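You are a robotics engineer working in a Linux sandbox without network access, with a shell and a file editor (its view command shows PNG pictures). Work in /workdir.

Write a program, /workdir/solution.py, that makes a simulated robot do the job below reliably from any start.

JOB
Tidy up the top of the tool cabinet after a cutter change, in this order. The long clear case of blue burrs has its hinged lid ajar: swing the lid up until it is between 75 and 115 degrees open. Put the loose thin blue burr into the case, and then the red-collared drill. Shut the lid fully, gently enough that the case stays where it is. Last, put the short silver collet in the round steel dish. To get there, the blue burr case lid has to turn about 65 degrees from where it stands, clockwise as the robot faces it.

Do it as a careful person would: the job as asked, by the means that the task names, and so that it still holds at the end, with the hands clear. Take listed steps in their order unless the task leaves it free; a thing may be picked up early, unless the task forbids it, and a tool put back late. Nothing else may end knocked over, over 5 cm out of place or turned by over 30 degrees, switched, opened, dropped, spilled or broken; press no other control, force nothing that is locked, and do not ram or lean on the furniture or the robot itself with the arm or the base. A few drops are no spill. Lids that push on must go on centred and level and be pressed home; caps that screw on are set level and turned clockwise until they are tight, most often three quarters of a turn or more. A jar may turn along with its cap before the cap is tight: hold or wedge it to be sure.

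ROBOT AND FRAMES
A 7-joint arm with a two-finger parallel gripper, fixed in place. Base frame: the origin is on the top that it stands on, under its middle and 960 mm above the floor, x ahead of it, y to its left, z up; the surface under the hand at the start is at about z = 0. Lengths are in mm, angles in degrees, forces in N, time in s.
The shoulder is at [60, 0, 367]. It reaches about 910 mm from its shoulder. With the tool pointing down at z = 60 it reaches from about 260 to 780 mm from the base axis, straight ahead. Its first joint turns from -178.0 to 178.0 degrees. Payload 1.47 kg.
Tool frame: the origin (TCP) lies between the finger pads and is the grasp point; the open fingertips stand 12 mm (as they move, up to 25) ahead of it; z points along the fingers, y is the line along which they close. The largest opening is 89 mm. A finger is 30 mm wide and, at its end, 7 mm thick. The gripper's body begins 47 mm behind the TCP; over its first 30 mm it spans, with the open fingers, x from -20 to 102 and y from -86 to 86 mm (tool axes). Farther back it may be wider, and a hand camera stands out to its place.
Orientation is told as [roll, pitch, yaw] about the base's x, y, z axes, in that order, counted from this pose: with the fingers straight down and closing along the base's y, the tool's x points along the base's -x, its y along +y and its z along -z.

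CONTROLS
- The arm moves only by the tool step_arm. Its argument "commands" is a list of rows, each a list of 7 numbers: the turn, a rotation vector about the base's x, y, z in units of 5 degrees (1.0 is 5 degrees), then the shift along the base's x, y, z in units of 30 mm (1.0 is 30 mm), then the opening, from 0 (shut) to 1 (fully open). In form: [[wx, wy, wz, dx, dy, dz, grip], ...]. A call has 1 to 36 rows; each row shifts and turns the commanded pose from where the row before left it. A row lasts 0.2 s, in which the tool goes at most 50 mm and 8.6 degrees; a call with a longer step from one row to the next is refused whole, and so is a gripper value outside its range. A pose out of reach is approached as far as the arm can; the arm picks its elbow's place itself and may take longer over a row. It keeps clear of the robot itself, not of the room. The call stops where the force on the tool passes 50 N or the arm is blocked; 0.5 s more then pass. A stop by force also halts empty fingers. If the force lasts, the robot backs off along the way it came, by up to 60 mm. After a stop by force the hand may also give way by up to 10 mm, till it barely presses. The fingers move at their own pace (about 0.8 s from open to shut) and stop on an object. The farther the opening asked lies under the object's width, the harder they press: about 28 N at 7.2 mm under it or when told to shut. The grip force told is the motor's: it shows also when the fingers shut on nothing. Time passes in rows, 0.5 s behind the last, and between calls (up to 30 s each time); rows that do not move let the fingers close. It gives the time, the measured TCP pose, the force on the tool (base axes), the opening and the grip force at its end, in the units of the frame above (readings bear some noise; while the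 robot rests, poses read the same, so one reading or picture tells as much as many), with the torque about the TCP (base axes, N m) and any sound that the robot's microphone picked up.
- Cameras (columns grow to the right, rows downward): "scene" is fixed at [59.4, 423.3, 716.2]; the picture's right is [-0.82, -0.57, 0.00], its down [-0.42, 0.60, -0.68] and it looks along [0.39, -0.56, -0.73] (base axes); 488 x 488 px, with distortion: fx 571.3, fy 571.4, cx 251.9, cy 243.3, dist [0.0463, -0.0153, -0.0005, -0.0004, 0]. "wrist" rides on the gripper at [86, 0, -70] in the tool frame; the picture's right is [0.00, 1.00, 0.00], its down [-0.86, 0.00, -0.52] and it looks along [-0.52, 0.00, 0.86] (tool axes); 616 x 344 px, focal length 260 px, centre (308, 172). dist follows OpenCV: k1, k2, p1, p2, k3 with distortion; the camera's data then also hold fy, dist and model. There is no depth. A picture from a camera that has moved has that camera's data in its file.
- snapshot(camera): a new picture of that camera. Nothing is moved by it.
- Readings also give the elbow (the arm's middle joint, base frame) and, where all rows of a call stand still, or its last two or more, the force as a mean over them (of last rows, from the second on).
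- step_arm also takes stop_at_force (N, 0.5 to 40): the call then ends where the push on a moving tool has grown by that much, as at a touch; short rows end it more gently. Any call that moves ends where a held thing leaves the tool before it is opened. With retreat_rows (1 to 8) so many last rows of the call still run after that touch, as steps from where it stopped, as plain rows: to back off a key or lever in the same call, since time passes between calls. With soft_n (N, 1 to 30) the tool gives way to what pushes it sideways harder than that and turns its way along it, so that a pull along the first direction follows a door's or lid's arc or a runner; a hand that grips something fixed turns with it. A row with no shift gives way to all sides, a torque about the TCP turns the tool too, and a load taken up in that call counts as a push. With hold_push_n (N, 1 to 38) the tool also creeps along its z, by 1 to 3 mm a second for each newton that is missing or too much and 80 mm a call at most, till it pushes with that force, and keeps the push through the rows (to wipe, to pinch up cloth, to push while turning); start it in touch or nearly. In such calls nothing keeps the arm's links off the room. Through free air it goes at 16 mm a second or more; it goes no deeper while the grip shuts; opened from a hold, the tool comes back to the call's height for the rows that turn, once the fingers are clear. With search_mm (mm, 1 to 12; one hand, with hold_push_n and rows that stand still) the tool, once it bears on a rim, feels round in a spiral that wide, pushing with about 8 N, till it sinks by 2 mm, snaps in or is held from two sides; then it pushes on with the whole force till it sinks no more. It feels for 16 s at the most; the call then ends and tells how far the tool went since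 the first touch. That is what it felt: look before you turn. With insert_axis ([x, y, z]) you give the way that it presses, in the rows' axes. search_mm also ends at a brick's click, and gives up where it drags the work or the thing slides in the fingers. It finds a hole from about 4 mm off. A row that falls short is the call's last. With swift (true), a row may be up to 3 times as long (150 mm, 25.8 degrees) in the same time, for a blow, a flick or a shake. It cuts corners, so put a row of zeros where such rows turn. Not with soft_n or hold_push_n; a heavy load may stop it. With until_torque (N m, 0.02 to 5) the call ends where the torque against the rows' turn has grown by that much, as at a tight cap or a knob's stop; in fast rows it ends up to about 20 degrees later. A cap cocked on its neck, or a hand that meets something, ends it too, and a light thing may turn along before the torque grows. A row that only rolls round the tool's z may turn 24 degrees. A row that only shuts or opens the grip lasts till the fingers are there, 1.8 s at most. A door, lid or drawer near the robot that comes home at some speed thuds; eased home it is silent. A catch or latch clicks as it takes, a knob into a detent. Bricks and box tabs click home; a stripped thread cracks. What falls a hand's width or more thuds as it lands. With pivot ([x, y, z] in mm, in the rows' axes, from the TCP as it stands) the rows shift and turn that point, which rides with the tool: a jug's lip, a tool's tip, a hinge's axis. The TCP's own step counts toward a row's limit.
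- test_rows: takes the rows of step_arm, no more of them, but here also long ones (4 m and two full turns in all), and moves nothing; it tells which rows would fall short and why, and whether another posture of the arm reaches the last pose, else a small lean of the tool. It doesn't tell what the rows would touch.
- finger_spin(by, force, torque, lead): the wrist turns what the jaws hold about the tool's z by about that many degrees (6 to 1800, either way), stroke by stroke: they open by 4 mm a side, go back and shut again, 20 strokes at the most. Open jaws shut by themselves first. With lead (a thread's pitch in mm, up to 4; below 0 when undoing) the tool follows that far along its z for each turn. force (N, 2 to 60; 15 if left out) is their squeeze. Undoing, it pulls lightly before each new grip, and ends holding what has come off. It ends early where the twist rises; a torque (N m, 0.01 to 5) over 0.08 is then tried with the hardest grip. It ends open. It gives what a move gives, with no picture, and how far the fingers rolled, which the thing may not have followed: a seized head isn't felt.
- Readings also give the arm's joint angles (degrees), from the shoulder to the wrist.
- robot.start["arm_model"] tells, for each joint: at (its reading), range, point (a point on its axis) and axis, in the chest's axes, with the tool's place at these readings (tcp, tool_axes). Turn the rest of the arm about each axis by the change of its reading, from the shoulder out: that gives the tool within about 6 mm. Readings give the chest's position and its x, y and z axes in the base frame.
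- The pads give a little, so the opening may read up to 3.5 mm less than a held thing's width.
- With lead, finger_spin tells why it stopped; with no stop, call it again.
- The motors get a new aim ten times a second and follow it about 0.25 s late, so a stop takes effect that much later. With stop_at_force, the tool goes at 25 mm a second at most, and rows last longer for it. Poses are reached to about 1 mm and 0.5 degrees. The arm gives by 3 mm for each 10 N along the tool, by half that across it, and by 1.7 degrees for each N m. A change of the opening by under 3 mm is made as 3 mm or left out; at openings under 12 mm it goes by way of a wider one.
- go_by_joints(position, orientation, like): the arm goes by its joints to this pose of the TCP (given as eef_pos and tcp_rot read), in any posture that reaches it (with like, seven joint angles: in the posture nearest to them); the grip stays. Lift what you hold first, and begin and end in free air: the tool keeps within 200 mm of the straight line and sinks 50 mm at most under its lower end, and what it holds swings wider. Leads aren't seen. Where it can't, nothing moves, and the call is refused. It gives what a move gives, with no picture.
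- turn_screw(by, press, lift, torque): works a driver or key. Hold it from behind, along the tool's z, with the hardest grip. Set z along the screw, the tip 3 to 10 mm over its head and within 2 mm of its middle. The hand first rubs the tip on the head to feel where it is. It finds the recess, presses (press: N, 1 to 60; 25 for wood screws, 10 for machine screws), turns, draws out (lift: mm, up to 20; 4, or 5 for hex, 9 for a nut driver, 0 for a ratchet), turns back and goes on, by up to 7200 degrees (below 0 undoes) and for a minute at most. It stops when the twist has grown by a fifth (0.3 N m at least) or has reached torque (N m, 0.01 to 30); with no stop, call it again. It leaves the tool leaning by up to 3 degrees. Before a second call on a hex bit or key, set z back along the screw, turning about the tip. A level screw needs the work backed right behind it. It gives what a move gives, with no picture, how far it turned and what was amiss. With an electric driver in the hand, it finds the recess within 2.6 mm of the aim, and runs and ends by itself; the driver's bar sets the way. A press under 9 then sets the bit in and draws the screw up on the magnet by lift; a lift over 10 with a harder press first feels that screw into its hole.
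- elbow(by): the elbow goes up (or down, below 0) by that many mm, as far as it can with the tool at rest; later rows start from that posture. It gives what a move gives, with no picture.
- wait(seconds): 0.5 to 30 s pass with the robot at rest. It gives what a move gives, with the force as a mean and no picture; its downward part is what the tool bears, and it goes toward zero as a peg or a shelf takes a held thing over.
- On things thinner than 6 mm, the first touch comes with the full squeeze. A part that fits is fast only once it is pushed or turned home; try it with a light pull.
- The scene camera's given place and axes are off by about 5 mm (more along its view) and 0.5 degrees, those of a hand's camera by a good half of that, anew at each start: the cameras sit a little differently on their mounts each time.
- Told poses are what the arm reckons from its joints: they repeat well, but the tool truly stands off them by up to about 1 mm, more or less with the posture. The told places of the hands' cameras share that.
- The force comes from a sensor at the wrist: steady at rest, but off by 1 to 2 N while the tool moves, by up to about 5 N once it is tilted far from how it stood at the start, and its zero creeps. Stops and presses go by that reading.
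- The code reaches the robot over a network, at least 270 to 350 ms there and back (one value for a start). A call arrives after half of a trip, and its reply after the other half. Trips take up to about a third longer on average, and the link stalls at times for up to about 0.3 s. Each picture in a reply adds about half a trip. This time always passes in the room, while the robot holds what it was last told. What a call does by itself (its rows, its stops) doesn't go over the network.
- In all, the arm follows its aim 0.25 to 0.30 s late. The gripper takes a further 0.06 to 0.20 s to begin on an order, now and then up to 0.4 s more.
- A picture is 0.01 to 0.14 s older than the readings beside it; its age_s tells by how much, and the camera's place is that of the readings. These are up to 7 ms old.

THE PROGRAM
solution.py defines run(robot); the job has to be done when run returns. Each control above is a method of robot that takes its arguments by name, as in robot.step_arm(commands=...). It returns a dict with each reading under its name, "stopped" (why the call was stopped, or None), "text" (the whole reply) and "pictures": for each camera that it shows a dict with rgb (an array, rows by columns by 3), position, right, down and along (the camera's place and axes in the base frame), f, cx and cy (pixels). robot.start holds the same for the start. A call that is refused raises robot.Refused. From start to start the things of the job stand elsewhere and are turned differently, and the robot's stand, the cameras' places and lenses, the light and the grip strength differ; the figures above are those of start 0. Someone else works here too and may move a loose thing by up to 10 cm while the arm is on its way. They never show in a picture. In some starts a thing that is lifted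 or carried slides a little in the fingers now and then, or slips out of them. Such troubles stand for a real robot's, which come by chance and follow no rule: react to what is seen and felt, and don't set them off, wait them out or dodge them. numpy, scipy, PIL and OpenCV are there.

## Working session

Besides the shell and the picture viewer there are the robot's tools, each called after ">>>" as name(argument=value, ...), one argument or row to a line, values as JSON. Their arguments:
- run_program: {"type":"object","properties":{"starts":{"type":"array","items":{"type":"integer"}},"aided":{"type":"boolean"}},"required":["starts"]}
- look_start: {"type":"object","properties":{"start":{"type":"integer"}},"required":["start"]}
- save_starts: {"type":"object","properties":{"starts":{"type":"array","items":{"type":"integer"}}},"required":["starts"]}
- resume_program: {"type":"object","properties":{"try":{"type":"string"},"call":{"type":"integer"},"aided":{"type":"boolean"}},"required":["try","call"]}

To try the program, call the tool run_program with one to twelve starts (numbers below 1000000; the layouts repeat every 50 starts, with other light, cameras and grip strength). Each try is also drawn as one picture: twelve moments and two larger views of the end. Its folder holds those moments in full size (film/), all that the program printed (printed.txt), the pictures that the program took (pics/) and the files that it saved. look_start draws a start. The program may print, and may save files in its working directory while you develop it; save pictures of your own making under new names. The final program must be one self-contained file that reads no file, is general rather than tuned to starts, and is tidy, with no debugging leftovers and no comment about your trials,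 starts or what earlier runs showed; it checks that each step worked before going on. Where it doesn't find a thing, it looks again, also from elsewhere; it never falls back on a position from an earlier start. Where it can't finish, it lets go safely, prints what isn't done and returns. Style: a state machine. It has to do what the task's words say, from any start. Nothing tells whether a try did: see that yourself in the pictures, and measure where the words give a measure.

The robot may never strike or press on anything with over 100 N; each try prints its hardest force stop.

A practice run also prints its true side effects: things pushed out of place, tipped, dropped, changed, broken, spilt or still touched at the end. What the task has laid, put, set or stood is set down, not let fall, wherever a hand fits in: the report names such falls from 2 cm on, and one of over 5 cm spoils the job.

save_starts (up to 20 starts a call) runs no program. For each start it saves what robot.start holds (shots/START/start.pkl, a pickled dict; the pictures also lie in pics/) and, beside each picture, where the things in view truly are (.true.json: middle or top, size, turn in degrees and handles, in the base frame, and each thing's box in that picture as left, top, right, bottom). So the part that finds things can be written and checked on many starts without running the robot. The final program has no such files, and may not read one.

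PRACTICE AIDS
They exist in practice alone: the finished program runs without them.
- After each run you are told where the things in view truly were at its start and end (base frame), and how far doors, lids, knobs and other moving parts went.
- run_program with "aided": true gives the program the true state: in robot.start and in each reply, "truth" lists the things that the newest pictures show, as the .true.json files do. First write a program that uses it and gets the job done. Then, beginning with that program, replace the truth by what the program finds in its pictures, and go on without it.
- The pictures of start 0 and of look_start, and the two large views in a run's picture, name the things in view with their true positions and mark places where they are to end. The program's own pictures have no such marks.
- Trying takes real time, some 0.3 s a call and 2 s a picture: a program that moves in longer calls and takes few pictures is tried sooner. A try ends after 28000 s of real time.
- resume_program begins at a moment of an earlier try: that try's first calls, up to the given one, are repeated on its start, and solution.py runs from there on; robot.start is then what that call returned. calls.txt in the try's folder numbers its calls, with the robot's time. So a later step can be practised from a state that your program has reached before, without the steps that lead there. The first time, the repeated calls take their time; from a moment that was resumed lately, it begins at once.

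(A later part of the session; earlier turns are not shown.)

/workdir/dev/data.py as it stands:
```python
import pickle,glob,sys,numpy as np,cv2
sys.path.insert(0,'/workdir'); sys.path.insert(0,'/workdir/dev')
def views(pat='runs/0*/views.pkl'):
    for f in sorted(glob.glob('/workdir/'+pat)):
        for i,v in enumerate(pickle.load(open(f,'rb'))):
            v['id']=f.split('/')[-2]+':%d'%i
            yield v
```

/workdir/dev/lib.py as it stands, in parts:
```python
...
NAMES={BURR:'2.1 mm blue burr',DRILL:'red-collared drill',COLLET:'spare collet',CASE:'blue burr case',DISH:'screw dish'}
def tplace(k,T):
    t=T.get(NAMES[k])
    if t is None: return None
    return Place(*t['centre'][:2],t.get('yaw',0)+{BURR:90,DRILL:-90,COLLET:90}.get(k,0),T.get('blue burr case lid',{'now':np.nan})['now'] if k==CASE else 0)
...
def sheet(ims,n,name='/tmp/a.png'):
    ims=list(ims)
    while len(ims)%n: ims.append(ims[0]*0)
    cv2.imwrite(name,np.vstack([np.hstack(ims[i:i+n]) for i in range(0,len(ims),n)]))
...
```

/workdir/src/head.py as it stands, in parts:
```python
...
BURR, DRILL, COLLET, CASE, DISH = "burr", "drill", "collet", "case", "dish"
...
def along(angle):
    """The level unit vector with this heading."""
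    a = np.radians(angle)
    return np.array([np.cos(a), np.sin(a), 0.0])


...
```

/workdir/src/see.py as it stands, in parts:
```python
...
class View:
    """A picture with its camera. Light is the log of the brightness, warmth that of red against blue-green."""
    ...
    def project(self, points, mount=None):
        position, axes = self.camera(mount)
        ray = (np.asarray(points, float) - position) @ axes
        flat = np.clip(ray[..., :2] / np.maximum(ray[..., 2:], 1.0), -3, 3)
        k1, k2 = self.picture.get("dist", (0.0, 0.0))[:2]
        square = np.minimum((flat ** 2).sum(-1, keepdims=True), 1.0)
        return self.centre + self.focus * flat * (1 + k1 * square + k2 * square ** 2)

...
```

>>> run_program(
  starts=[27,28,29,30,31,32,33,34,35,36,37,38],
  aided=true,
)

```text
start 27: the program ran to its end; ended at 192 s after 114 calls; force stops 0; side effects: none; picture: runs/025_start27/film.png
truly, at the start (base frame, mm): blue burr case lid middle [404.0, 175.0, 28.0], turned to 29.9 degrees (shut 0.0, open 175.0); 2.1 mm blue burr middle [430.0, 270.0, 1.0], turned 180.0 degrees; blue burr case middle [399.0, 180.0, 7.0], turned 42.0 degrees; red-collared drill middle [350.0, 270.0, 3.0], turned 180.0 degrees; spare collet middle [350.0, 39.0, 5.0], turned 180.0 degrees; screw dish middle [494.0, 21.0, 11.0], turned -25.0 degrees; 1.0 mm blue burr middle [377.0, 155.0, 7.0], turned 42.0 degrees; collared gold burr middle [383.0, 160.0, 7.0], turned 42.0 degrees; 1.2 mm blue burr middle [388.0, 165.0, 7.0], turned 42.0 degrees; 1.4 mm blue burr middle [394.0, 170.0, 7.0], turned 42.0 degrees; 1.5 mm blue burr middle [399.0, 174.0, 7.0], turned 42.0 degrees; 1.6 mm blue burr middle [404.0, 179.0, 7.0], turned 42.0 degrees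; 1.7 mm blue burr middle [410.0, 184.0, 7.0], turned 42.0 degrees; 1.8 mm blue burr middle [415.0, 189.0, 7.0], turned 42.0 degrees; spare nut middle [480.0, 38.0, 4.0], turned -25.0 degrees; spare nut middle [473.0, 25.0, 4.0], turned 15.0 degrees
truly, at the end (base frame, mm): blue burr case lid middle [400.0, 178.0, 15.0], turned to -0.0 degrees (shut 0.0, open 175.0); 2.1 mm blue burr middle [418.0, 200.0, 9.0], turned 43.0 degrees; blue burr case middle [400.0, 178.0, 7.0], turned 42.0 degrees; red-collared drill middle [423.0, 205.0, 9.0], turned 19.0 degrees; spare collet middle [491.0, 23.0, 6.0], turned -176.0 degrees; screw dish middle [494.0, 21.0, 11.0], turned -25.0 degrees; spare nut middle [496.0, 44.0, 4.0], turned -5.0 degrees; spare nut middle [480.0, 38.0, 4.0], turned -25.0 degrees; spare nut middle [473.0, 25.0, 4.0], turned 15.0 degrees; 1.0 mm blue burr middle [378.0, 153.0, 7.0], turned 42.0 degrees; collared gold burr middle [383.0, 158.0, 7.0], turned 42.0 degrees; 1.2 mm blue burr middle [389.0, 163.0, 7.0], turned 42.0 degrees; 1.4 mm blue burr middle [394.0, 168.0, 7.0], turned 42.0 degrees; 1.5 mm blue burr middle [400.0, 173.0, 7.0], turned 42.0 degrees; 1.6 mm blue burr middle [405.0, 177.0, 7.0], turned 42.0 degrees; 1.7 mm blue burr middle [411.0, 182.0, 7.0], turned 42.0 degrees
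truly, parts that move: blue burr case lid turns from 0 (shut) to 175 (open) degrees: 29.9 at the start, -0 to 102.9 on the way, -0 at the end; top tool cabinet drawer slides from 0 (shut) to 375 (open) mm: 0 at the start, 0 to 0 on the way, 0 at the end
> survey > open_lid > open_lid > pick:burr > lay_in_case:burr [hand guess 6.4 seen 6.4/0 true 6.3 z1.4 tilt 90] > check_case:burr [bed (27.5, 4.0) ([27.5, 2.1, 9.0], 108) lid 103] > pick:drill > lay_in_case:drill [hand guess -4.9 seen -6.4/0 true -6.8 z3.3 tilt 90] > check_case:drill [bed (34.5, 13.0) ([34.6, 2.5, 9.0], 108) lid 103] > shut_lid > pick:collet [23 search collet [  0.7   3.2 -68.1   0. ]] > pick:collet [26 search collet [  2.7   1.2 -76.6   0. ]] > pick:collet [29 search collet [  1.1   4.3 -80.4   0. ]] > pick:collet [32 search collet [-1.   4.2 28.8  0. ]] > lay_in_dish:collet > check_dish:collet Done.

start 28: the program ran to its end; ended at 209 s after 117 calls; force stops 0; side effects: none; picture: runs/025_start28/film.png
truly, at the start (base frame, mm): blue burr case lid middle [391.0, 128.0, 28.0], turned to 29.9 degrees (shut 0.0, open 175.0); 2.1 mm blue burr middle [430.0, 270.0, 1.0], turned 180.0 degrees; blue burr case middle [394.0, 122.0, 7.0], turned -153.0 degrees; red-collared drill middle [350.0, 270.0, 3.0], turned 180.0 degrees; spare collet middle [350.0, 39.0, 5.0], turned 180.0 degrees; screw dish middle [297.0, -40.0, 11.0], turned 96.0 degrees; 1.0 mm blue burr middle [422.0, 141.0, 7.0], turned -153.0 degrees; collared gold burr middle [415.0, 137.0, 7.0], turned -153.0 degrees; 1.2 mm blue burr middle [409.0, 134.0, 7.0], turned -153.0 degrees; 1.4 mm blue burr middle [402.0, 130.0, 7.0], turned -153.0 degrees; 1.5 mm blue burr middle [395.0, 127.0, 7.0], turned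 -153.0 degrees; 1.6 mm blue burr middle [389.0, 124.0, 7.0], turned -153.0 degrees; 1.7 mm blue burr middle [382.0, 120.0, 7.0], turned -153.0 degrees; 1.8 mm blue burr middle [376.0, 117.0, 7.0], turned -153.0 degrees; spare nut middle [304.0, -60.0, 4.0], turned 136.0 degrees; spare nut middle [276.0, -51.0, 4.0], turned 116.0 degrees
truly, at the end (base frame, mm): blue burr case lid middle [394.0, 124.0, 15.0], turned to -0.0 degrees (shut 0.0, open 175.0); 2.1 mm blue burr middle [371.0, 111.0, 7.0], turned -154.0 degrees; blue burr case middle [394.0, 124.0, 7.0], turned -153.0 degrees; red-collared drill middle [366.0, 105.0, 7.0], turned 27.0 degrees; spare collet middle [297.0, -43.0, 6.0], turned -100.0 degrees; screw dish middle [297.0, -40.0, 11.0], turned 96.0 degrees; spare nut middle [304.0, -60.0, 4.0], turned 136.0 degrees; spare nut middle [289.0, -61.0, 4.0], turned 96.0 degrees; spare nut middle [276.0, -51.0, 4.0], turned 116.0 degrees; 1.8 mm blue burr middle [376.0, 119.0, 7.0], turned -153.0 degrees; 1.7 mm blue burr middle [382.0, 123.0, 7.0], turned -153.0 degrees; 1.6 mm blue burr middle [389.0, 126.0, 7.0], turned -153.0 degrees; 1.5 mm blue burr middle [395.0, 129.0, 7.0], turned -153.0 degrees; 1.4 mm blue burr middle [402.0, 133.0, 7.0], turned -153.0 degrees; 1.2 mm blue burr middle [408.0, 136.0, 7.0], turned -153.0 degrees; collared gold burr middle [415.0, 139.0, 7.0], turned -153.0 degrees
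truly, parts that move: blue burr case lid turns from 0 (shut) to 175 (open) degrees: 29.9 at the start, -0 to 102.3 on the way, -0 at the end; top tool cabinet drawer slides from 0 (shut) to 375 (open) mm: 0 at the start, 0 to 0 on the way, 0 at the end
> survey > open_lid > open_lid > pick:burr > lay_in_case:burr [hand guess -0.7 seen -1.5/0 true -4.4 z1.8 tilt 90] > check_case:burr [bed (26.0, 3.0) ([25.5, 1.1, 7.0], 90) lid 102] > pick:drill > pick:drill > lay_in_case:drill [hand guess -4.7 seen -10.1/0 true -6.2 z5.8 tilt 90] > check_case:drill [bed (32.5, 14.0) ([33.2, 2.7, 8.0], 103) lid 102] > shut_lid > pick:collet [27 search collet [  1.2   0.3 -84.1   0. ]] > pick:collet > lay_in_dish:collet > check_dish:collet Done.

start 29: the program ran to its end; ended at 174 s after 102 calls; force stops 0; side effects: none; picture: runs/025_start29/film.png
truly, at the start (base frame, mm): blue burr case lid middle [397.0, 114.0, 28.0], turned to 29.9 degrees (shut 0.0, open 175.0); 2.1 mm blue burr middle [430.0, 270.0, 1.0], turned 180.0 degrees; blue burr case middle [394.0, 120.0, 7.0], turned 30.0 degrees; red-collared drill middle [350.0, 270.0, 3.0], turned 180.0 degrees; spare collet middle [350.0, 39.0, 5.0], turned 180.0 degrees; screw dish middle [484.0, 11.0, 11.0], turned -2.0 degrees; 1.8 mm blue burr middle [412.0, 126.0, 7.0], turned 30.0 degrees; 1.7 mm blue burr middle [406.0, 122.0, 7.0], turned 30.0 degrees; 1.6 mm blue burr middle [399.0, 118.0, 7.0], turned 30.0 degrees; 1.5 mm blue burr middle [393.0, 115.0, 7.0], turned 30.0 degrees; 1.4 mm blue burr middle [386.0, 111.0, 7.0], turned 30.0 degrees; 1.2 mm blue burr middle [380.0, 107.0, 7.0], turned 30.0 degrees; collared gold burr middle [374.0, 104.0, 7.0], turned 30.0 degrees; 1.0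 mm blue burr middle [367.0, 100.0, 7.0], turned 30.0 degrees; spare nut middle [477.0, 33.0, 4.0], turned 18.0 degrees; spare nut middle [464.0, 22.0, 4.0], turned -2.0 degrees
truly, at the end (base frame, mm): blue burr case lid middle [396.0, 117.0, 15.0], turned to -0.0 degrees (shut 0.0, open 175.0); 2.1 mm blue burr middle [418.0, 130.0, 7.0], turned 30.0 degrees; blue burr case middle [396.0, 116.0, 7.0], turned 30.0 degrees; red-collared drill middle [423.0, 135.0, 8.0], turned 5.0 degrees; spare collet middle [485.0, 10.0, 6.0], turned 173.0 degrees; screw dish middle [484.0, 11.0, 11.0], turned -2.0 degrees; spare nut middle [463.0, 7.0, 4.0], turned 38.0 degrees; spare nut middle [464.0, 22.0, 4.0], turned -2.0 degrees; spare nut middle [477.0, 33.0, 4.0], turned 18.0 degrees; 1.8 mm blue burr middle [414.0, 122.0, 7.0], turned 30.0 degrees; 1.7 mm blue burr middle [408.0, 119.0, 7.0], turned 30.0 degrees; 1.6 mm blue burr middle [401.0, 115.0, 7.0], turned 30.0 degrees; 1.5 mm blue burr middle [395.0, 111.0, 7.0], turned 30.0 degrees; 1.4 mm blue burr middle [388.0, 108.0, 7.0], turned 30.0 degrees; 1.2 mm blue burr middle [382.0, 104.0, 7.0], turned 30.0 degrees; collared gold burr middle [376.0, 100.0, 7.0], turned 30.0 degrees
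truly, parts that move: blue burr case lid turns from 0 (shut) to 175 (open) degrees: 29.9 at the start, -0 to 103.6 on the way, -0 at the end; top tool cabinet drawer slides from 0 (shut) to 375 (open) mm: 0 at the start, 0 to 0 on the way, 0 at the end
> survey > open_lid > open_lid > pick:burr > lay_in_case:burr [hand guess 1.3 seen 1.0/0 true 2.0 z2.2 tilt 90] > check_case:burr [bed (26.0, 2.0) ([26.4, -0.2, 7.0], 90) lid 104] > pick:drill > lay_in_case:drill [hand guess -5.1 seen -5.9/0 true -5.0 z3.7 tilt 90] > check_case:drill [bed (32.5, 12.0) ([32.7, 0.7, 9.0], 107) lid 104] > shut_lid > pick:collet [23 search collet [  2.3   0.4 -61.4   0. ]] > pick:collet > lay_in_dish:collet > check_dish:collet Done.

start 30: the program ran to its end; ended at 169 s after 95 calls; force stops 0; side effects: none; picture: runs/025_start30/film.png
truly, at the start (base frame, mm): blue burr case lid middle [403.0, 150.0, 28.0], turned to 29.9 degrees (shut 0.0, open 175.0); 2.1 mm blue burr middle [430.0, 270.0, 1.0], turned 180.0 degrees; blue burr case middle [410.0, 150.0, 7.0], turned -90.0 degrees; red-collared drill middle [350.0, 270.0, 3.0], turned 180.0 degrees; spare collet middle [350.0, 39.0, 5.0], turned 180.0 degrees; screw dish middle [305.0, 141.0, 11.0], turned 133.0 degrees; spare nut middle [294.0, 120.0, 4.0], turned 153.0 degrees; 1.0 mm blue burr middle [406.0, 183.0, 7.0], turned -90.0 degrees; spare nut middle [323.0, 129.0, 4.0], turned 173.0 degrees; spare nut middle [311.0, 119.0, 4.0], turned 133.0 degrees; collared gold burr middle [406.0, 176.0, 7.0], turned -90.0 degrees; 1.2 mm blue burr middle [406.0, 168.0, 7.0], turned -90.0 degrees; 1.4 mm blue burr middle [406.0, 161.0, 7.0], turned -90.0 degrees; 1.5 mm blue burr middle [406.0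, 153.0, 7.0], turned -90.0 degrees; 1.6 mm blue burr middle [406.0, 146.0, 7.0], turned -90.0 degrees; 1.7 mm blue burr middle [406.0, 139.0, 7.0], turned -90.0 degrees
truly, at the end (base frame, mm): blue burr case lid middle [408.0, 148.0, 15.0], turned to -0.0 degrees (shut 0.0, open 175.0); 2.1 mm blue burr middle [407.0, 122.0, 7.0], turned -90.0 degrees; blue burr case middle [407.0, 148.0, 7.0], turned -90.0 degrees; red-collared drill middle [412.0, 114.0, 9.0], turned -111.0 degrees; spare collet middle [307.0, 138.0, 6.0], turned -165.0 degrees; screw dish middle [305.0, 141.0, 11.0], turned 133.0 degrees; spare nut middle [323.0, 129.0, 4.0], turned 173.0 degrees; spare nut middle [311.0, 119.0, 4.0], turned 133.0 degrees; spare nut middle [294.0, 120.0, 4.0], turned 153.0 degrees; 1.6 mm blue burr middle [403.0, 144.0, 7.0], turned -90.0 degrees; 1.7 mm blue burr middle [403.0, 137.0, 7.0], turned -90.0 degrees; 1.5 mm blue burr middle [403.0, 152.0, 7.0], turned -90.0 degrees; 1.8 mm blue burr middle [403.0, 129.0, 7.0], turned -90.0 degrees; 1.4 mm blue burr middle [403.0, 159.0, 7.0], turned -90.0 degrees; 1.2 mm blue burr middle [403.0, 166.0, 7.0], turned -90.0 degrees; collared gold burr middle [403.0, 174.0, 7.0], turned -90.0 degrees
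truly, parts that move: blue burr case lid turns from 0 (shut) to 175 (open) degrees: 29.9 at the start, -0 to 101.1 on the way, -0 at the end
> survey > open_lid > open_lid > pick:burr > lay_in_case:burr [hand guess -0.1 seen -2.0/0 true -2.0 z2.2 tilt 90] > check_case:burr [bed (25.5, 2.0) ([26.0, -0.0, 7.0], 90) lid 102] > pick:drill > lay_in_case:drill [hand guess -5.2 seen -9.1/0 true -7.9 z4.1 tilt 89] > check_case:drill [bed (33.0, 15.0) ([34.0, 4.0, 8.0], 106) lid 101] > shut_lid > pick:collet > lay_in_dish:collet > check_dish:collet Done.

start 31: the program ran to its end; ended at 222 s after 126 calls; force stops 0; side effects: none; picture: runs/025_start31/film.png
truly, at the start (base frame, mm): blue burr case lid middle [341.0, 117.0, 28.0], turned to 29.9 degrees (shut 0.0, open 175.0); 2.1 mm blue burr middle [380.0, 270.0, 1.0], turned 180.0 degrees; blue burr case middle [345.0, 112.0, 7.0], turned -143.0 degrees; red-collared drill middle [300.0, 270.0, 3.0], turned 180.0 degrees; spare collet middle [300.0, 39.0, 5.0], turned 180.0 degrees; screw dish middle [370.0, -49.0, 11.0], turned -71.0 degrees; spare nut middle [388.0, -34.0, 4.0], turned -51.0 degrees; spare nut middle [373.0, -27.0, 4.0], turned -71.0 degrees; spare nut middle [358.0, -31.0, 4.0], turned -31.0 degrees; 1.8 mm blue burr middle [328.0, 104.0, 7.0], turned -143.0 degrees; 1.7 mm blue burr middle [334.0, 108.0, 7.0], turned -143.0 degrees; 1.6 mm blue burr middle [340.0, 113.0, 7.0], turned -143.0 degrees; 1.5 mm blue burr middle [346.0, 117.0, 7.0], turned -143.0 degrees; 1.4 mm blue burr middle [351.0, 122.0, 7.0], turned -143.0 degrees; 1.2 mm blue burr middle [357.0, 126.0, 7.0], turned -143.0 degrees; collared gold burr middle [363.0, 130.0, 7.0], turned -143.0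 degrees
truly, at the end (base frame, mm): blue burr case lid middle [344.0, 114.0, 15.0], turned to -0.0 degrees (shut 0.0, open 175.0); 2.1 mm blue burr middle [324.0, 97.0, 7.0], turned -144.0 degrees; blue burr case middle [343.0, 114.0, 7.0], turned -143.0 degrees; red-collared drill middle [319.0, 91.0, 8.0], turned 34.0 degrees; spare collet middle [370.0, -47.0, 6.0], turned 165.0 degrees; screw dish middle [370.0, -49.0, 11.0], turned -71.0 degrees; spare nut middle [358.0, -31.0, 4.0], turned -31.0 degrees; spare nut middle [373.0, -27.0, 4.0], turned -71.0 degrees; spare nut middle [388.0, -34.0, 4.0], turned -51.0 degrees; 1.8 mm blue burr middle [326.0, 106.0, 7.0], turned -143.0 degrees; 1.7 mm blue burr middle [332.0, 111.0, 7.0], turned -143.0 degrees; 1.6 mm blue burr middle [338.0, 115.0, 7.0], turned -143.0 degrees; 1.5 mm blue burr middle [344.0, 120.0, 7.0], turned -143.0 degrees; 1.4 mm blue burr middle [350.0, 124.0, 7.0], turned -143.0 degrees; 1.2 mm blue burr middle [356.0, 129.0, 7.0], turned -143.0 degrees; collared gold burr middle [361.0, 133.0, 7.0], turned -143.0 degrees
truly, parts that move: blue burr case lid turns from 0 (shut) to 175 (open) degrees: 29.9 at the start, -0 to 101.3 on the way, -0 at the end; top tool cabinet drawer slides from 0 (shut) to 375 (open) mm: 0 at the start, 0 to 0 on the way, 0 at the end
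> survey > open_lid > open_lid > pick:burr > pick:burr > make_room:burr > pick:burr > lay_in_case:burr [hand guess -0.5 seen 0.8/0 true 1.1 z1.2 tilt 90] > check_case:burr [bed (26.0, 5.0) ([26.2, 1.5, 7.0], 90) lid 101] > pick:drill > lay_in_case:drill [hand guess -4.4 seen -10.4/0 true -6.6 z6.3 tilt 90] > check_case:drill [bed (33.5, 14.0) ([33.8, 3.3, 8.0], 103) lid 101] > shut_lid > pick:collet [30 search collet [  2.9   0.8 -75.    0. ]] > pick:collet [33 search collet [  1.9   1.2 -45.6   0. ]] > lay_in_dish:collet > check_dish:collet Done.

start 32: the program ran to its end; ended at 172 s after 95 calls; force stops 0; side effects: none; picture: runs/025_start32/film.png
truly, at the start (base frame, mm): blue burr case lid middle [353.0, 150.0, 28.0], turned to 29.9 degrees (shut 0.0, open 175.0); 2.1 mm blue burr middle [380.0, 270.0, 1.0], turned 180.0 degrees; blue burr case middle [360.0, 150.0, 7.0], turned -90.0 degrees; red-collared drill middle [300.0, 270.0, 3.0], turned 180.0 degrees; spare collet middle [300.0, 39.0, 5.0], turned 180.0 degrees; screw dish middle [448.0, -11.0, 11.0], turned 136.0 degrees; 1.0 mm blue burr middle [356.0, 183.0, 7.0], turned -90.0 degrees; top tool cabinet drawer middle [180.0, 219.0, -88.0], slid to 0.0 (shut 0.0, open 375.0); collared gold burr middle [356.0, 176.0, 7.0], turned -90.0 degrees; 1.2 mm blue burr middle [356.0, 168.0, 7.0], turned -90.0 degrees; 1.4 mm blue burr middle [356.0, 161.0, 7.0], turned -90.0 degrees; 1.5 mm blue burr middle [356.0, 154.0, 7.0], turned -90.0 degrees; 1.6 mm blue burr middle [356.0, 146.0, 7.0], turned -90.0 degrees; 1.7 mm blue burr middle [356.0, 139.0, 7.0], turned -90.0 degrees; 1.8 mm blue burr middle [356.0, 131.0, 7.0], turned -90.0 degrees
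truly, at the end (base frame, mm): blue burr case lid middle [358.0, 150.0, 15.0], turned to -0.0 degrees (shut 0.0, open 175.0); 2.1 mm blue burr middle [358.0, 124.0, 7.0], turned -89.0 degrees; blue burr case middle [357.0, 150.0, 7.0], turned -90.0 degrees; red-collared drill middle [362.0, 118.0, 7.0], turned 115.0 degrees; spare collet middle [452.0, -10.0, 6.0], turned 173.0 degrees; screw dish middle [448.0, -11.0, 11.0], turned 136.0 degrees; spare nut middle [467.0, -22.0, 4.0], turned 176.0 degrees; spare nut middle [455.0, -32.0, 4.0], turned 136.0 degrees; spare nut middle [438.0, -33.0, 4.0], turned 156.0 degrees; 1.8 mm blue burr middle [353.0, 131.0, 7.0], turned -90.0 degrees; 1.7 mm blue burr middle [353.0, 139.0, 7.0], turned -90.0 degrees; 1.6 mm blue burr middle [353.0, 146.0, 7.0], turned -90.0 degrees; 1.5 mm blue burr middle [353.0, 153.0, 7.0], turned -90.0 degrees; 1.4 mm blue burr middle [353.0, 161.0, 7.0], turned -90.0 degrees; 1.2 mm blue burr middle [353.0, 168.0, 7.0], turned -90.0 degrees; collared gold burr middle [353.0, 175.0, 7.0], turned -90.0 degrees
truly, parts that move: blue burr case lid turns from 0 (shut) to 175 (open) degrees: 29.9 at the start, -0 to 100 on the way, -0 at the end; top tool cabinet drawer slides from 0 (shut) to 375 (open) mm: 0 at the start, 0 to 0 on the way, 0 at the end; second tool cabinet drawer slides from 0 (shut) to 375 (open) mm: 0 at the start, 0 to 0 on the way, 0 at the end
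> survey > open_lid > open_lid > pick:burr > lay_in_case:burr [hand guess 0.7 seen -0.8/0 true -1.5 z2.2 tilt 90] > check_case:burr [bed (25.5, 4.0) ([26.0, 1.0, 7.0], 90) lid 100] > pick:drill > lay_in_case:drill [hand guess -5.8 seen -11.9/0 true -8.1 z5.7 tilt 90] > check_case:drill [bed (30.5, 15.0) ([32.0, 5.0, 7.0], 102) lid 100] > shut_lid > pick:collet > lay_in_dish:collet > check_dish:collet Done.

start 33: the program ran to its end; ended at 194 s after 111 calls; force stops 0; side effects: none; picture: runs/025_start33/film.png
truly, at the start (base frame, mm): blue burr case lid middle [350.0, 108.0, 28.0], turned to 29.9 degrees (shut 0.0, open 175.0); 2.1 mm blue burr middle [380.0, 270.0, 1.0], turned 180.0 degrees; blue burr case middle [344.0, 110.0, 7.0], turned 73.0 degrees; red-collared drill middle [300.0, 270.0, 3.0], turned 180.0 degrees; spare collet middle [300.0, 39.0, 5.0], turned 180.0 degrees; screw dish middle [439.0, -42.0, 11.0], turned -174.0 degrees; spare nut middle [449.0, -63.0, 4.0], turned -154.0 degrees; spare nut middle [460.0, -50.0, 4.0], turned -174.0 degrees; spare nut middle [459.0, -35.0, 4.0], turned -134.0 degrees; 1.0 mm blue burr middle [338.0, 77.0, 7.0], turned 73.0 degrees; collared gold burr middle [340.0, 84.0, 7.0], turned 73.0 degrees; 1.2 mm blue burr middle [342.0, 91.0, 7.0], turned 73.0 degrees; 1.4 mm blue burr middle [345.0, 98.0, 7.0], turned 73.0 degrees; 1.5 mm blue burr middle [347.0, 105.0, 7.0], turned 73.0 degrees; 1.6 mm blue burr middle [349.0, 112.0, 7.0], turned 73.0 degrees; 1.7 mm blue burr middle [351.0, 119.0, 7.0], turned 73.0 degrees
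truly, at the end (base frame, mm): blue burr case lid middle [346.0, 110.0, 15.0], turned to 0.0 degrees (shut 0.0, open 175.0); 2.1 mm blue burr middle [352.0, 136.0, 7.0], turned 72.0 degrees; blue burr case middle [347.0, 110.0, 7.0], turned 72.0 degrees; red-collared drill middle [353.0, 146.0, 8.0], turned 49.0 degrees; spare collet middle [440.0, -41.0, 6.0], turned 167.0 degrees; screw dish middle [439.0, -42.0, 11.0], turned -174.0 degrees; spare nut middle [459.0, -35.0, 4.0], turned -134.0 degrees; spare nut middle [460.0, -50.0, 4.0], turned -174.0 degrees; spare nut middle [449.0, -63.0, 4.0], turned -154.0 degrees; 1.0 mm blue burr middle [341.0, 77.0, 7.0], turned 72.0 degrees; collared gold burr middle [343.0, 84.0, 7.0], turned 72.0 degrees; 1.2 mm blue burr middle [345.0, 91.0, 7.0], turned 72.0 degrees; 1.4 mm blue burr middle [347.0, 98.0, 7.0], turned 72.0 degrees; 1.5 mm blue burr middle [350.0, 105.0, 7.0], turned 72.0 degrees; 1.6 mm blue burr middle [352.0, 112.0, 7.0], turned 72.0 degrees; 1.7 mm blue burr middle [354.0, 119.0, 7.0], turned 72.0 degrees
truly, parts that move: blue burr case lid turns from 0 (shut) to 175 (open) degrees: 29.9 at the start, -0 to 103.1 on the way, 0 at the end; top tool cabinet drawer slides from 0 (shut) to 375 (open) mm: 0 at the start, 0 to 0 on the way, 0 at the end
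> survey > open_lid > open_lid > pick:burr > pick:burr > lay_in_case:burr [hand guess -0.0 seen -0.2/0 true -1.5 z1.8 tilt 90] > check_case:burr [16 search case [ 0.8 -3.8 -1.  -2.9]] [bed (26.0, 9.0) ([25.4, 2.5, 7.0], 90) lid 100] > pick:drill > lay_in_case:drill [hand guess -5.3 seen -6.4/0 true -5.0 z3.3 tilt 90] > check_case:drill [bed (36.5, 11.0) ([35.1, 1.3, 9.0], 109) lid 103] > shut_lid > pick:collet > lay_in_dish:collet > check_dish:collet Done.

start 34: the program ran to its end; ended at 205 s after 116 calls; force stops 0; side effects: none; picture: runs/025_start34/film.png
truly, at the start (base frame, mm): blue burr case lid middle [358.0, 196.0, 28.0], turned to 29.9 degrees (shut 0.0, open 175.0); 2.1 mm blue burr middle [380.0, 270.0, 1.0], turned 180.0 degrees; blue burr case middle [364.0, 199.0, 7.0], turned -67.0 degrees; red-collared drill middle [300.0, 270.0, 3.0], turned 180.0 degrees; spare collet middle [300.0, 39.0, 5.0], turned 180.0 degrees; screw dish middle [269.0, -59.0, 11.0], turned 69.0 degrees; 1.0 mm blue burr middle [347.0, 228.0, 7.0], turned -67.0 degrees; collared gold burr middle [350.0, 221.0, 7.0], turned -67.0 degrees; 1.2 mm blue burr middle [353.0, 214.0, 7.0], turned -67.0 degrees; 1.4 mm blue burr middle [356.0, 207.0, 7.0], turned -67.0 degrees; 1.5 mm blue burr middle [359.0, 201.0, 7.0], turned -67.0 degrees; 1.6 mm blue burr middle [362.0, 194.0, 7.0], turned -67.0 degrees; 1.7 mm blue burr middle [365.0, 187.0, 7.0], turned -67.0 degrees; 1.8 mm blue burr middle [368.0, 180.0, 7.0], turned -67.0 degrees
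truly, at the end (base frame, mm): blue burr case lid middle [362.0, 197.0, 15.0], turned to -0.0 degrees (shut 0.0, open 175.0); 2.1 mm blue burr middle [371.0, 173.0, 7.0], turned -67.0 degrees; blue burr case middle [361.0, 197.0, 7.0], turned -67.0 degrees; red-collared drill middle [380.0, 166.0, 8.0], turned -88.0 degrees; spare collet middle [267.0, -56.0, 6.0], turned 74.0 degrees; screw dish middle [269.0, -59.0, 11.0], turned 69.0 degrees; spare nut middle [266.0, -81.0, 4.0], turned 109.0 degrees; spare nut middle [252.0, -74.0, 4.0], turned 69.0 degrees; spare nut middle [246.0, -59.0, 4.0], turned 89.0 degrees; 1.8 mm blue burr middle [365.0, 179.0, 7.0], turned -67.0 degrees; 1.7 mm blue burr middle [362.0, 185.0, 7.0], turned -67.0 degrees; 1.6 mm blue burr middle [359.0, 192.0, 7.0], turned -67.0 degrees; 1.5 mm blue burr middle [356.0, 199.0, 7.0], turned -67.0 degrees; 1.4 mm blue burr middle [353.0, 206.0, 7.0], turned -67.0 degrees; 1.2 mm blue burr middle [350.0, 212.0, 7.0], turned -67.0 degrees; collared gold burr middle [347.0, 219.0, 7.0], turned -67.0 degrees
truly, parts that move: blue burr case lid turns from 0 (shut) to 175 (open) degrees: 29.9 at the start, -0 to 103.2 on the way, -0 at the end; top tool cabinet drawer slides from 0 (shut) to 375 (open) mm: 0 at the start, 0 to 0 on the way, 0 at the end
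> survey > open_lid > open_lid > pick:burr > make_room:burr make_room: stopped in row 12: the held thing left the tool; the commanded pose is now the measured one
> recover > check_case:burr [bed None ([-58.9, 45.6, 1.0], 90) lid 103] > pick:burr > lay_in_case:burr [hand guess -6.1 seen -7.0/0 true -6.6 z1.7 tilt 90] > check_case:burr [bed (25.5, 1.0) ([26.0, -0.2, 7.0], 90) lid 103] > pick:drill > lay_in_case:drill [hand guess -4.9 seen -5.2/0 true -3.3 z3.6 tilt 90] > check_case:drill [bed (35.0, 12.0) ([37.0, 2.8, 9.0], 108) lid 103] > shut_lid > pick:collet > lay_in_dish:collet > check_dish:collet Done.

start 35: the program ran to its end; ended at 217 s after 122 calls; force stops 0; side effects: none; picture: runs/025_start35/film.png
truly, at the start (base frame, mm): blue burr case lid middle [417.0, 32.0, 28.0], turned to 29.9 degrees (shut 0.0, open 175.0); 2.1 mm blue burr middle [430.0, 170.0, 1.0], turned 180.0 degrees; blue burr case middle [411.0, 34.0, 7.0], turned 76.0 degrees; red-collared drill middle [350.0, 170.0, 3.0], turned 180.0 degrees; spare collet middle [350.0, -61.0, 5.0], turned 180.0 degrees; screw dish middle [251.0, -82.0, 11.0], turned -39.0 degrees; 1.8 mm blue burr middle [419.0, 51.0, 7.0], turned 76.0 degrees; 1.7 mm blue burr middle [418.0, 44.0, 7.0], turned 76.0 degrees; 1.6 mm blue burr middle [416.0, 36.0, 7.0], turned 76.0 degrees; 1.5 mm blue burr middle [414.0, 29.0, 7.0], turned 76.0 degrees; 1.4 mm blue burr middle [412.0, 22.0, 7.0], turned 76.0 degrees; 1.2 mm blue burr middle [410.0, 15.0, 7.0], turned 76.0 degrees; collared gold burr middle [409.0, 8.0, 7.0], turned 76.0 degrees; 1.0 mm blue burr middle [407.0, 1.0, 7.0], turned 76.0 degrees; spare nut middle [259.0, -60.0, 4.0], turned -19.0 degrees; spare nut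 middle [242.0, -62.0, 4.0], turned -39.0 degrees
truly, at the end (base frame, mm): blue burr case lid middle [415.0, 34.0, 15.0], turned to -0.0 degrees (shut 0.0, open 175.0); 2.1 mm blue burr middle [420.0, 59.0, 7.0], turned 74.0 degrees; blue burr case middle [415.0, 34.0, 7.0], turned 75.0 degrees; red-collared drill middle [419.0, 70.0, 9.0], turned 55.0 degrees; spare collet middle [249.0, -83.0, 6.0], turned -113.0 degrees; screw dish middle [251.0, -82.0, 11.0], turned -39.0 degrees; spare nut middle [259.0, -60.0, 4.0], turned -19.0 degrees; spare nut middle [242.0, -62.0, 4.0], turned -39.0 degrees; spare nut middle [232.0, -73.0, 4.0], turned 1.0 degrees; 1.0 mm blue burr middle [411.0, 1.0, 7.0], turned 75.0 degrees; collared gold burr middle [412.0, 8.0, 7.0], turned 75.0 degrees; 1.2 mm blue burr middle [414.0, 15.0, 7.0], turned 75.0 degrees; 1.4 mm blue burr middle [416.0, 22.0, 7.0], turned 75.0 degrees; 1.5 mm blue burr middle [418.0, 29.0, 7.0], turned 75.0 degrees; 1.6 mm blue burr middle [420.0, 36.0, 7.0], turned 75.0 degrees; 1.7 mm blue burr middle [422.0, 44.0, 7.0], turned 75.0 degrees
truly, parts that move: blue burr case lid turns from 0 (shut) to 175 (open) degrees: 29.9 at the start, -0 to 100.2 on the way, -0 at the end; top tool cabinet drawer slides from 0 (shut) to 375 (open) mm: 0 at the start, 0 to 0 on the way, 0 at the end
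> survey > open_lid > open_lid > pick:burr > pick:burr > make_room:burr > pick:burr > lay_in_case:burr [hand guess -1.1 seen -1.8/0 true -1.1 z2.7 tilt 90] > check_case:burr [bed (26.0, 3.0) ([25.2, 2.6, 7.0], 90) lid 100] > pick:drill > lay_in_case:drill [hand guess 4.8 seen 4.6/0 true 6.7 z3.4 tilt 89] > check_case:drill [bed (35.0, 11.0) ([35.6, 2.3, 9.0], 108) lid 101] > shut_lid > pick:collet > lay_in_dish:collet > check_dish:collet Done.

start 36: the program ran to its end; ended at 195 s after 111 calls; force stops 0; side effects: none; picture: runs/025_start36/film.png
truly, at the start (base frame, mm): blue burr case lid middle [291.0, 275.0, 28.0], turned to 29.9 degrees (shut 0.0, open 175.0); 2.1 mm blue burr middle [254.0, 354.0, 1.0], turned -135.0 degrees; blue burr case middle [292.0, 268.0, 7.0], turned -175.0 degrees; red-collared drill middle [198.0, 297.0, 3.0], turned -135.0 degrees; spare collet middle [361.0, 134.0, 5.0], turned -135.0 degrees; screw dish middle [349.0, 23.0, 11.0], turned -90.0 degrees; 1.0 mm blue burr middle [325.0, 275.0, 7.0], turned -175.0 degrees; collared gold burr middle [317.0, 274.0, 7.0], turned -175.0 degrees; 1.2 mm blue burr middle [310.0, 274.0, 7.0], turned -175.0 degrees; 1.4 mm blue burr middle [303.0, 273.0, 7.0], turned -175.0 degrees; 1.5 mm blue burr middle [295.0, 272.0, 7.0], turned -175.0 degrees; 1.6 mm blue burr middle [288.0, 272.0, 7.0], turned -175.0 degrees; 1.7 mm blue burr middle [281.0, 271.0, 7.0], turned -175.0 degrees; 1.8 mm blue burr middle [273.0, 270.0, 7.0], turned -175.0 degrees; spare nut middle [344.0, 44.0, 4.0], turned -50.0 degrees; spare nut middle [359.0, 43.0, 4.0], turned -90.0 degrees
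truly, at the end (base frame, mm): blue burr case lid middle [291.0, 270.0, 15.0], turned to -0.0 degrees (shut 0.0, open 175.0); 2.1 mm blue burr middle [266.0, 266.0, 7.0], turned -176.0 degrees; blue burr case middle [291.0, 270.0, 7.0], turned -175.0 degrees; red-collared drill middle [258.0, 263.0, 7.0], turned 163.0 degrees; spare collet middle [352.0, 25.0, 6.0], turned -155.0 degrees; screw dish middle [349.0, 23.0, 11.0], turned -90.0 degrees; spare nut middle [344.0, 44.0, 4.0], turned -50.0 degrees; spare nut middle [359.0, 43.0, 4.0], turned -90.0 degrees; spare nut middle [371.0, 31.0, 4.0], turned -70.0 degrees; 1.0 mm blue burr middle [324.0, 277.0, 7.0], turned -175.0 degrees; collared gold burr middle [317.0, 276.0, 7.0], turned -175.0 degrees; 1.2 mm blue burr middle [309.0, 276.0, 7.0], turned -175.0 degrees; 1.4 mm blue burr middle [302.0, 275.0, 7.0], turned -175.0 degrees; 1.5 mm blue burr middle [295.0, 275.0, 7.0], turned -175.0 degrees; 1.6 mm blue burr middle [287.0, 274.0, 7.0], turned -175.0 degrees; 1.7 mm blue burr middle [280.0, 273.0, 7.0], turned -175.0 degrees
truly, parts that move: blue burr case lid turns from 0 (shut) to 175 (open) degrees: 29.9 at the start, -0 to 101.2 on the way, -0 at the end; top tool cabinet drawer slides from 0 (shut) to 375 (open) mm: 0 at the start, 0 to 0 on the way, 0 at the end
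> survey > open_lid > open_lid > pick:burr > make_room:burr > pick:burr > lay_in_case:burr [hand guess 0.1 seen -0.8/0 true -1.2 z1.7 tilt 90] > check_case:burr [bed (25.5, 5.0) ([26.3, 2.7, 7.0], 90) lid 101] > pick:drill > lay_in_case:drill [hand guess -5.5 seen -6.2/0 true -5.7 z3.2 tilt 90] > check_case:drill [bed (33.5, 13.0) ([35.4, 2.9, 9.0], 106) lid 101] > shut_lid > pick:collet > lay_in_dish:collet > check_dish:collet Done.

start 37: the program ran to its end; ended at 182 s after 99 calls; force stops 0; side effects: none; picture: runs/025_start37/film.png
truly, at the start (base frame, mm): blue burr case lid middle [351.0, 113.0, 28.0], turned to 29.9 degrees (shut 0.0, open 175.0); 2.1 mm blue burr middle [380.0, 270.0, 1.0], turned 180.0 degrees; blue burr case middle [345.0, 110.0, 7.0], turned 117.0 degrees; red-collared drill middle [300.0, 270.0, 3.0], turned 180.0 degrees; spare collet middle [300.0, 39.0, 5.0], turned 180.0 degrees; screw dish middle [463.0, -21.0, 11.0], turned 142.0 degrees; 1.8 mm blue burr middle [340.0, 128.0, 7.0], turned 117.0 degrees; 1.7 mm blue burr middle [343.0, 122.0, 7.0], turned 117.0 degrees; 1.6 mm blue burr middle [347.0, 115.0, 7.0], turned 117.0 degrees; 1.5 mm blue burr middle [350.0, 108.0, 7.0], turned 117.0 degrees; 1.4 mm blue burr middle [354.0, 102.0, 7.0], turned 117.0 degrees; 1.2 mm blue burr middle [357.0, 95.0, 7.0], turned 117.0 degrees; collared gold burr middle [360.0, 89.0, 7.0], turned 117.0 degrees; 1.0 mm blue burr middle [364.0, 82.0, 7.0], turned 117.0 degrees
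truly, at the end (base frame, mm): blue burr case lid middle [348.0, 111.0, 15.0], turned to -0.0 degrees (shut 0.0, open 175.0); 2.1 mm blue burr middle [335.0, 134.0, 7.0], turned 117.0 degrees; blue burr case middle [348.0, 112.0, 7.0], turned 118.0 degrees; red-collared drill middle [327.0, 141.0, 9.0], turned 94.0 degrees; spare collet middle [459.0, -18.0, 6.0], turned 171.0 degrees; screw dish middle [463.0, -21.0, 11.0], turned 142.0 degrees; spare nut middle [483.0, -30.0, 4.0], turned -178.0 degrees; spare nut middle [473.0, -41.0, 4.0], turned 142.0 degrees; spare nut middle [456.0, -43.0, 4.0], turned 162.0 degrees; 1.0 mm blue burr middle [367.0, 84.0, 7.0], turned 118.0 degrees; collared gold burr middle [364.0, 91.0, 7.0], turned 118.0 degrees; 1.2 mm blue burr middle [360.0, 97.0, 7.0], turned 118.0 degrees; 1.4 mm blue burr middle [357.0, 104.0, 7.0], turned 118.0 degrees; 1.5 mm blue burr middle [353.0, 110.0, 7.0], turned 118.0 degrees; 1.6 mm blue burr middle [350.0, 117.0, 7.0], turned 118.0 degrees; 1.7 mm blue burr middle [347.0, 123.0, 7.0], turned 118.0 degrees
truly, parts that move: blue burr case lid turns from 0 (shut) to 175 (open) degrees: 29.9 at the start, -0 to 106.1 on the way, -0 at the end; top tool cabinet drawer slides from 0 (shut) to 375 (open) mm: 0 at the start, 0 to 0 on the way, 0 at the end
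> survey > open_lid > open_lid > pick:burr > lay_in_case:burr [hand guess 0.9 seen 1.2/0 true -2.3 z1.5 tilt 90] > check_case:burr [bed (26.0, 3.0) ([25.5, 1.1, 7.0], 90) lid 105] > pick:drill > lay_in_case:drill [hand guess 4.6 seen 4.9/0 true 3.8 z3.6 tilt 90] > check_case:drill [bed (35.0, 10.0) ([35.4, 2.7, 9.0], 108) lid 107] > shut_lid > pick:collet > lay_in_dish:collet > check_dish:collet Done.

start 38: the program ran to its end; ended at 177 s after 101 calls; force stops 0; side effects: none; picture: runs/025_start38/film.png
truly, at the start (base frame, mm): blue burr case lid middle [361.0, 121.0, 28.0], turned to 29.9 degrees (shut 0.0, open 175.0); 2.1 mm blue burr middle [380.0, 270.0, 1.0], turned 180.0 degrees; blue burr case middle [357.0, 127.0, 7.0], turned 31.0 degrees; red-collared drill middle [300.0, 270.0, 3.0], turned 180.0 degrees; spare collet middle [300.0, 39.0, 5.0], turned 180.0 degrees; screw dish middle [464.0, -21.0, 11.0], turned 24.0 degrees; spare nut middle [448.0, -4.0, 4.0], turned 44.0 degrees; spare nut middle [442.0, -20.0, 4.0], turned 24.0 degrees; spare nut middle [447.0, -34.0, 4.0], turned 64.0 degrees; 1.8 mm blue burr middle [375.0, 133.0, 7.0], turned 31.0 degrees; 1.7 mm blue burr middle [369.0, 129.0, 7.0], turned 31.0 degrees; 1.6 mm blue burr middle [362.0, 125.0, 7.0], turned 31.0 degrees; 1.5 mm blue burr middle [356.0, 122.0, 7.0], turned 31.0 degrees; 1.4 mm blue burr middle [350.0, 118.0, 7.0], turned 31.0 degrees; 1.2 mm blue burr middle [343.0, 114.0, 7.0], turned 31.0 degrees; collared gold burr middle [337.0, 110.0, 7.0], turned 31.0 degrees
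truly, at the end (base frame, mm): blue burr case lid middle [358.0, 125.0, 15.0], turned to -0.0 degrees (shut 0.0, open 175.0); 2.1 mm blue burr middle [379.0, 140.0, 7.0], turned 33.0 degrees; blue burr case middle [358.0, 125.0, 7.0], turned 31.0 degrees; red-collared drill middle [385.0, 147.0, 9.0], turned 13.0 degrees; spare collet middle [459.0, -21.0, 6.0], turned 176.0 degrees; screw dish middle [464.0, -21.0, 11.0], turned 24.0 degrees; spare nut middle [448.0, -4.0, 4.0], turned 44.0 degrees; spare nut middle [442.0, -20.0, 4.0], turned 24.0 degrees; spare nut middle [447.0, -34.0, 4.0], turned 64.0 degrees; 1.8 mm blue burr middle [376.0, 131.0, 7.0], turned 31.0 degrees; 1.7 mm blue burr middle [370.0, 127.0, 7.0], turned 31.0 degrees; 1.6 mm blue burr middle [364.0, 123.0, 7.0], turned 31.0 degrees; 1.5 mm blue burr middle [357.0, 119.0, 7.0], turned 31.0 degrees; 1.4 mm blue burr middle [351.0, 116.0, 7.0], turned 31.0 degrees; 1.2 mm blue burr middle [345.0, 112.0, 7.0], turned 31.0 degrees; collared gold burr middle [339.0, 108.0, 7.0], turned 31.0 degrees
truly, parts that move: blue burr case lid turns from 0 (shut) to 175 (open) degrees: 29.9 at the start, -0 to 100.8 on the way, -0 at the end; top tool cabinet drawer slides from 0 (shut) to 375 (open) mm: 0 at the start, 0 to 0 on the way, 0 at the end
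> survey > open_lid > open_lid > pick:burr > lay_in_case:burr [hand guess 0.4 seen 1.0/0 true 0.3 z1.4 tilt 90] > check_case:burr [bed (25.0, 4.0) ([25.7, 2.0, 7.0], 90) lid 101] > pick:drill > lay_in_case:drill [hand guess -5.9 seen -9.6/0 true -9.4 z3.2 tilt 88] > check_case:drill [bed (32.5, 14.0) ([34.0, 4.1, 8.0], 107) lid 101] > shut_lid > pick:collet [23 search collet [  1.7  -0.4 -78.7   0. ]] > pick:collet > lay_in_dish:collet > check_dish:collet Done.
```

```bash
cd /workdir/dev; cat > show2.py <<'E'
from lib import *
import sys
out=[]; S=float(sys.argv[1]); half=(int(sys.argv[2]),)*2; n=int(sys.argv[3]); C={}
for s in sys.argv[4:]:
    name,i,k=s.split(':')
    if name not in C: C[name]=pickle.load(open(f'/workdir/runs/{name[:3]}_start{name[4:]}/views.pkl','rb'))
    vs=C[name]; v=vs[int(i)]; V=View(v['pic'],v['mount'],v['grey']); A={}
    for w in vs[:int(i)+1]: A.update(w['truth'])
    t=tplace(k,A); c=A[NAMES[k]]['centre']
    u=np.clip(V.project(c).astype(int),half,np.subtract((616,344),half))
    im=v['pic']['rgb'][u[1]-half[1]:u[1]+half[1],u[0]-half[0]:u[0]+half[0],::-1]
    im=cv2.resize(np.uint8(255*(im/255)**.7),None,fx=S,fy=S,interpolation=cv2.INTER_CUBIC); cv2.putText(im,s,(3,15),0,.45,(0,255,255),1)
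    if k==COLLET:
        for e in(-9,9):
            p=(V.project(np.array(c)+e*along(t.heading))-u+half+.5)*S; cv2.circle(im,tuple(p.astype(int)),2,(0,0,255),-1)
    out.append(im)
sheet(out,n)
E
python3 show2.py 4 24 6 025_27:23:collet 025_27:24:collet 025_27:26:collet 025_27:27:collet 025_27:29:collet 025_27:32:collet 025_28:27:collet 025_29:23:collet 025_31:30:collet 025_31:33:collet 025_38:23:collet 025_38:24:collet 023_4:23:collet 024_16:23:collet 024_16:24:collet 025_30:23:collet 025_32:23:collet 025_37:24:collet; cd ..; for s in 28 31 32 30; do grep -A2 "pick:drill step 1 .*2[4-6]\.[0-9]\]" runs/025_start$s/log.txt | cut -c1-120| tail -3; done
```

```text
65 pick:drill step 1  [263.3, 288.0, 25.2] [0, 0, -103] F [-0.4, 0.1, 0.3] gap 21.6 J [49, 25, 2, 150, -14, 3, -11] 118.
66 pick:drill step 2  [263.1, 288.0, 24.9] [0, 0, -103] F [-0.4, 0.6, 0.4] gap 7.3 J [49, 26, 2, 150, -14, 3, -11] 120.2
67 pick:drill step 4  [262.7, 287.8, 50.8] [0, 0, -103] F [-0.1, 0.3, -0.3] gap 7.3 J [46, 20, 5, 151, -13, 8, -12] 121.
74 pick:drill step 1  [298.4, 274.5, 25.3] [0, 0, -88] F [-0.4, -0.3, 0.5] gap 21.8 J [16, 30, 22, 143, -55, 13, -1] 134
75 pick:drill step 2  [298.7, 274.6, 25.0] [0, 0, -88] F [0.4, -0.1, 2.6] gap 7.0 J [16, 30, 22, 143, -55, 13, -1] 136.5
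76 pick:drill step 4  [298.4, 274.5, 51.4] [0, 0, -88] F [-0.3, -0.1, 0.0] gap 5.9 J [11, 25, 29, 146, -47, 16, -7] 138.
49 pick:drill step 1  [299.9, 276.9, 25.4] [0, 0, -89] F [0.5, 1.1, 2.1] gap 21.9 J [39, 27, 5, 146, -20, 6, -26] 89.9  
50 pick:drill step 2  [299.7, 275.9, 24.9] [0, 0, -89] F [0.2, 0.0, 3.0] gap 7.1 J [39, 27, 5, 146, -20, 6, -26] 91.8  
51 pick:drill step 4  [299.5, 275.9, 51.5] [0, 0, -89] F [-0.2, -0.1, -0.2] gap 7.1 J [36, 21, 9, 148, -18, 10, -28] 93.
49 pick:drill step 1  [350.6, 275.5, 24.6] [0, 0, -89] F [0.3, -0.1, 0.4] gap 22.4 J [33, 30, 6, 140, -19, 10, -32] 91.2
50 pick:drill step 2  [350.5, 275.5, 24.3] [0, 0, -89] F [0.2, -0.2, 0.3] gap 7.2 J [33, 30, 6, 140, -19, 10, -32] 92.9 
51 pick:drill step 4  [350.2, 275.5, 50.4] [0, 0, -89] F [-0.1, -0.3, -0.2] gap 7.2 J [30, 25, 9, 141, -17, 13, -34] 94.
```

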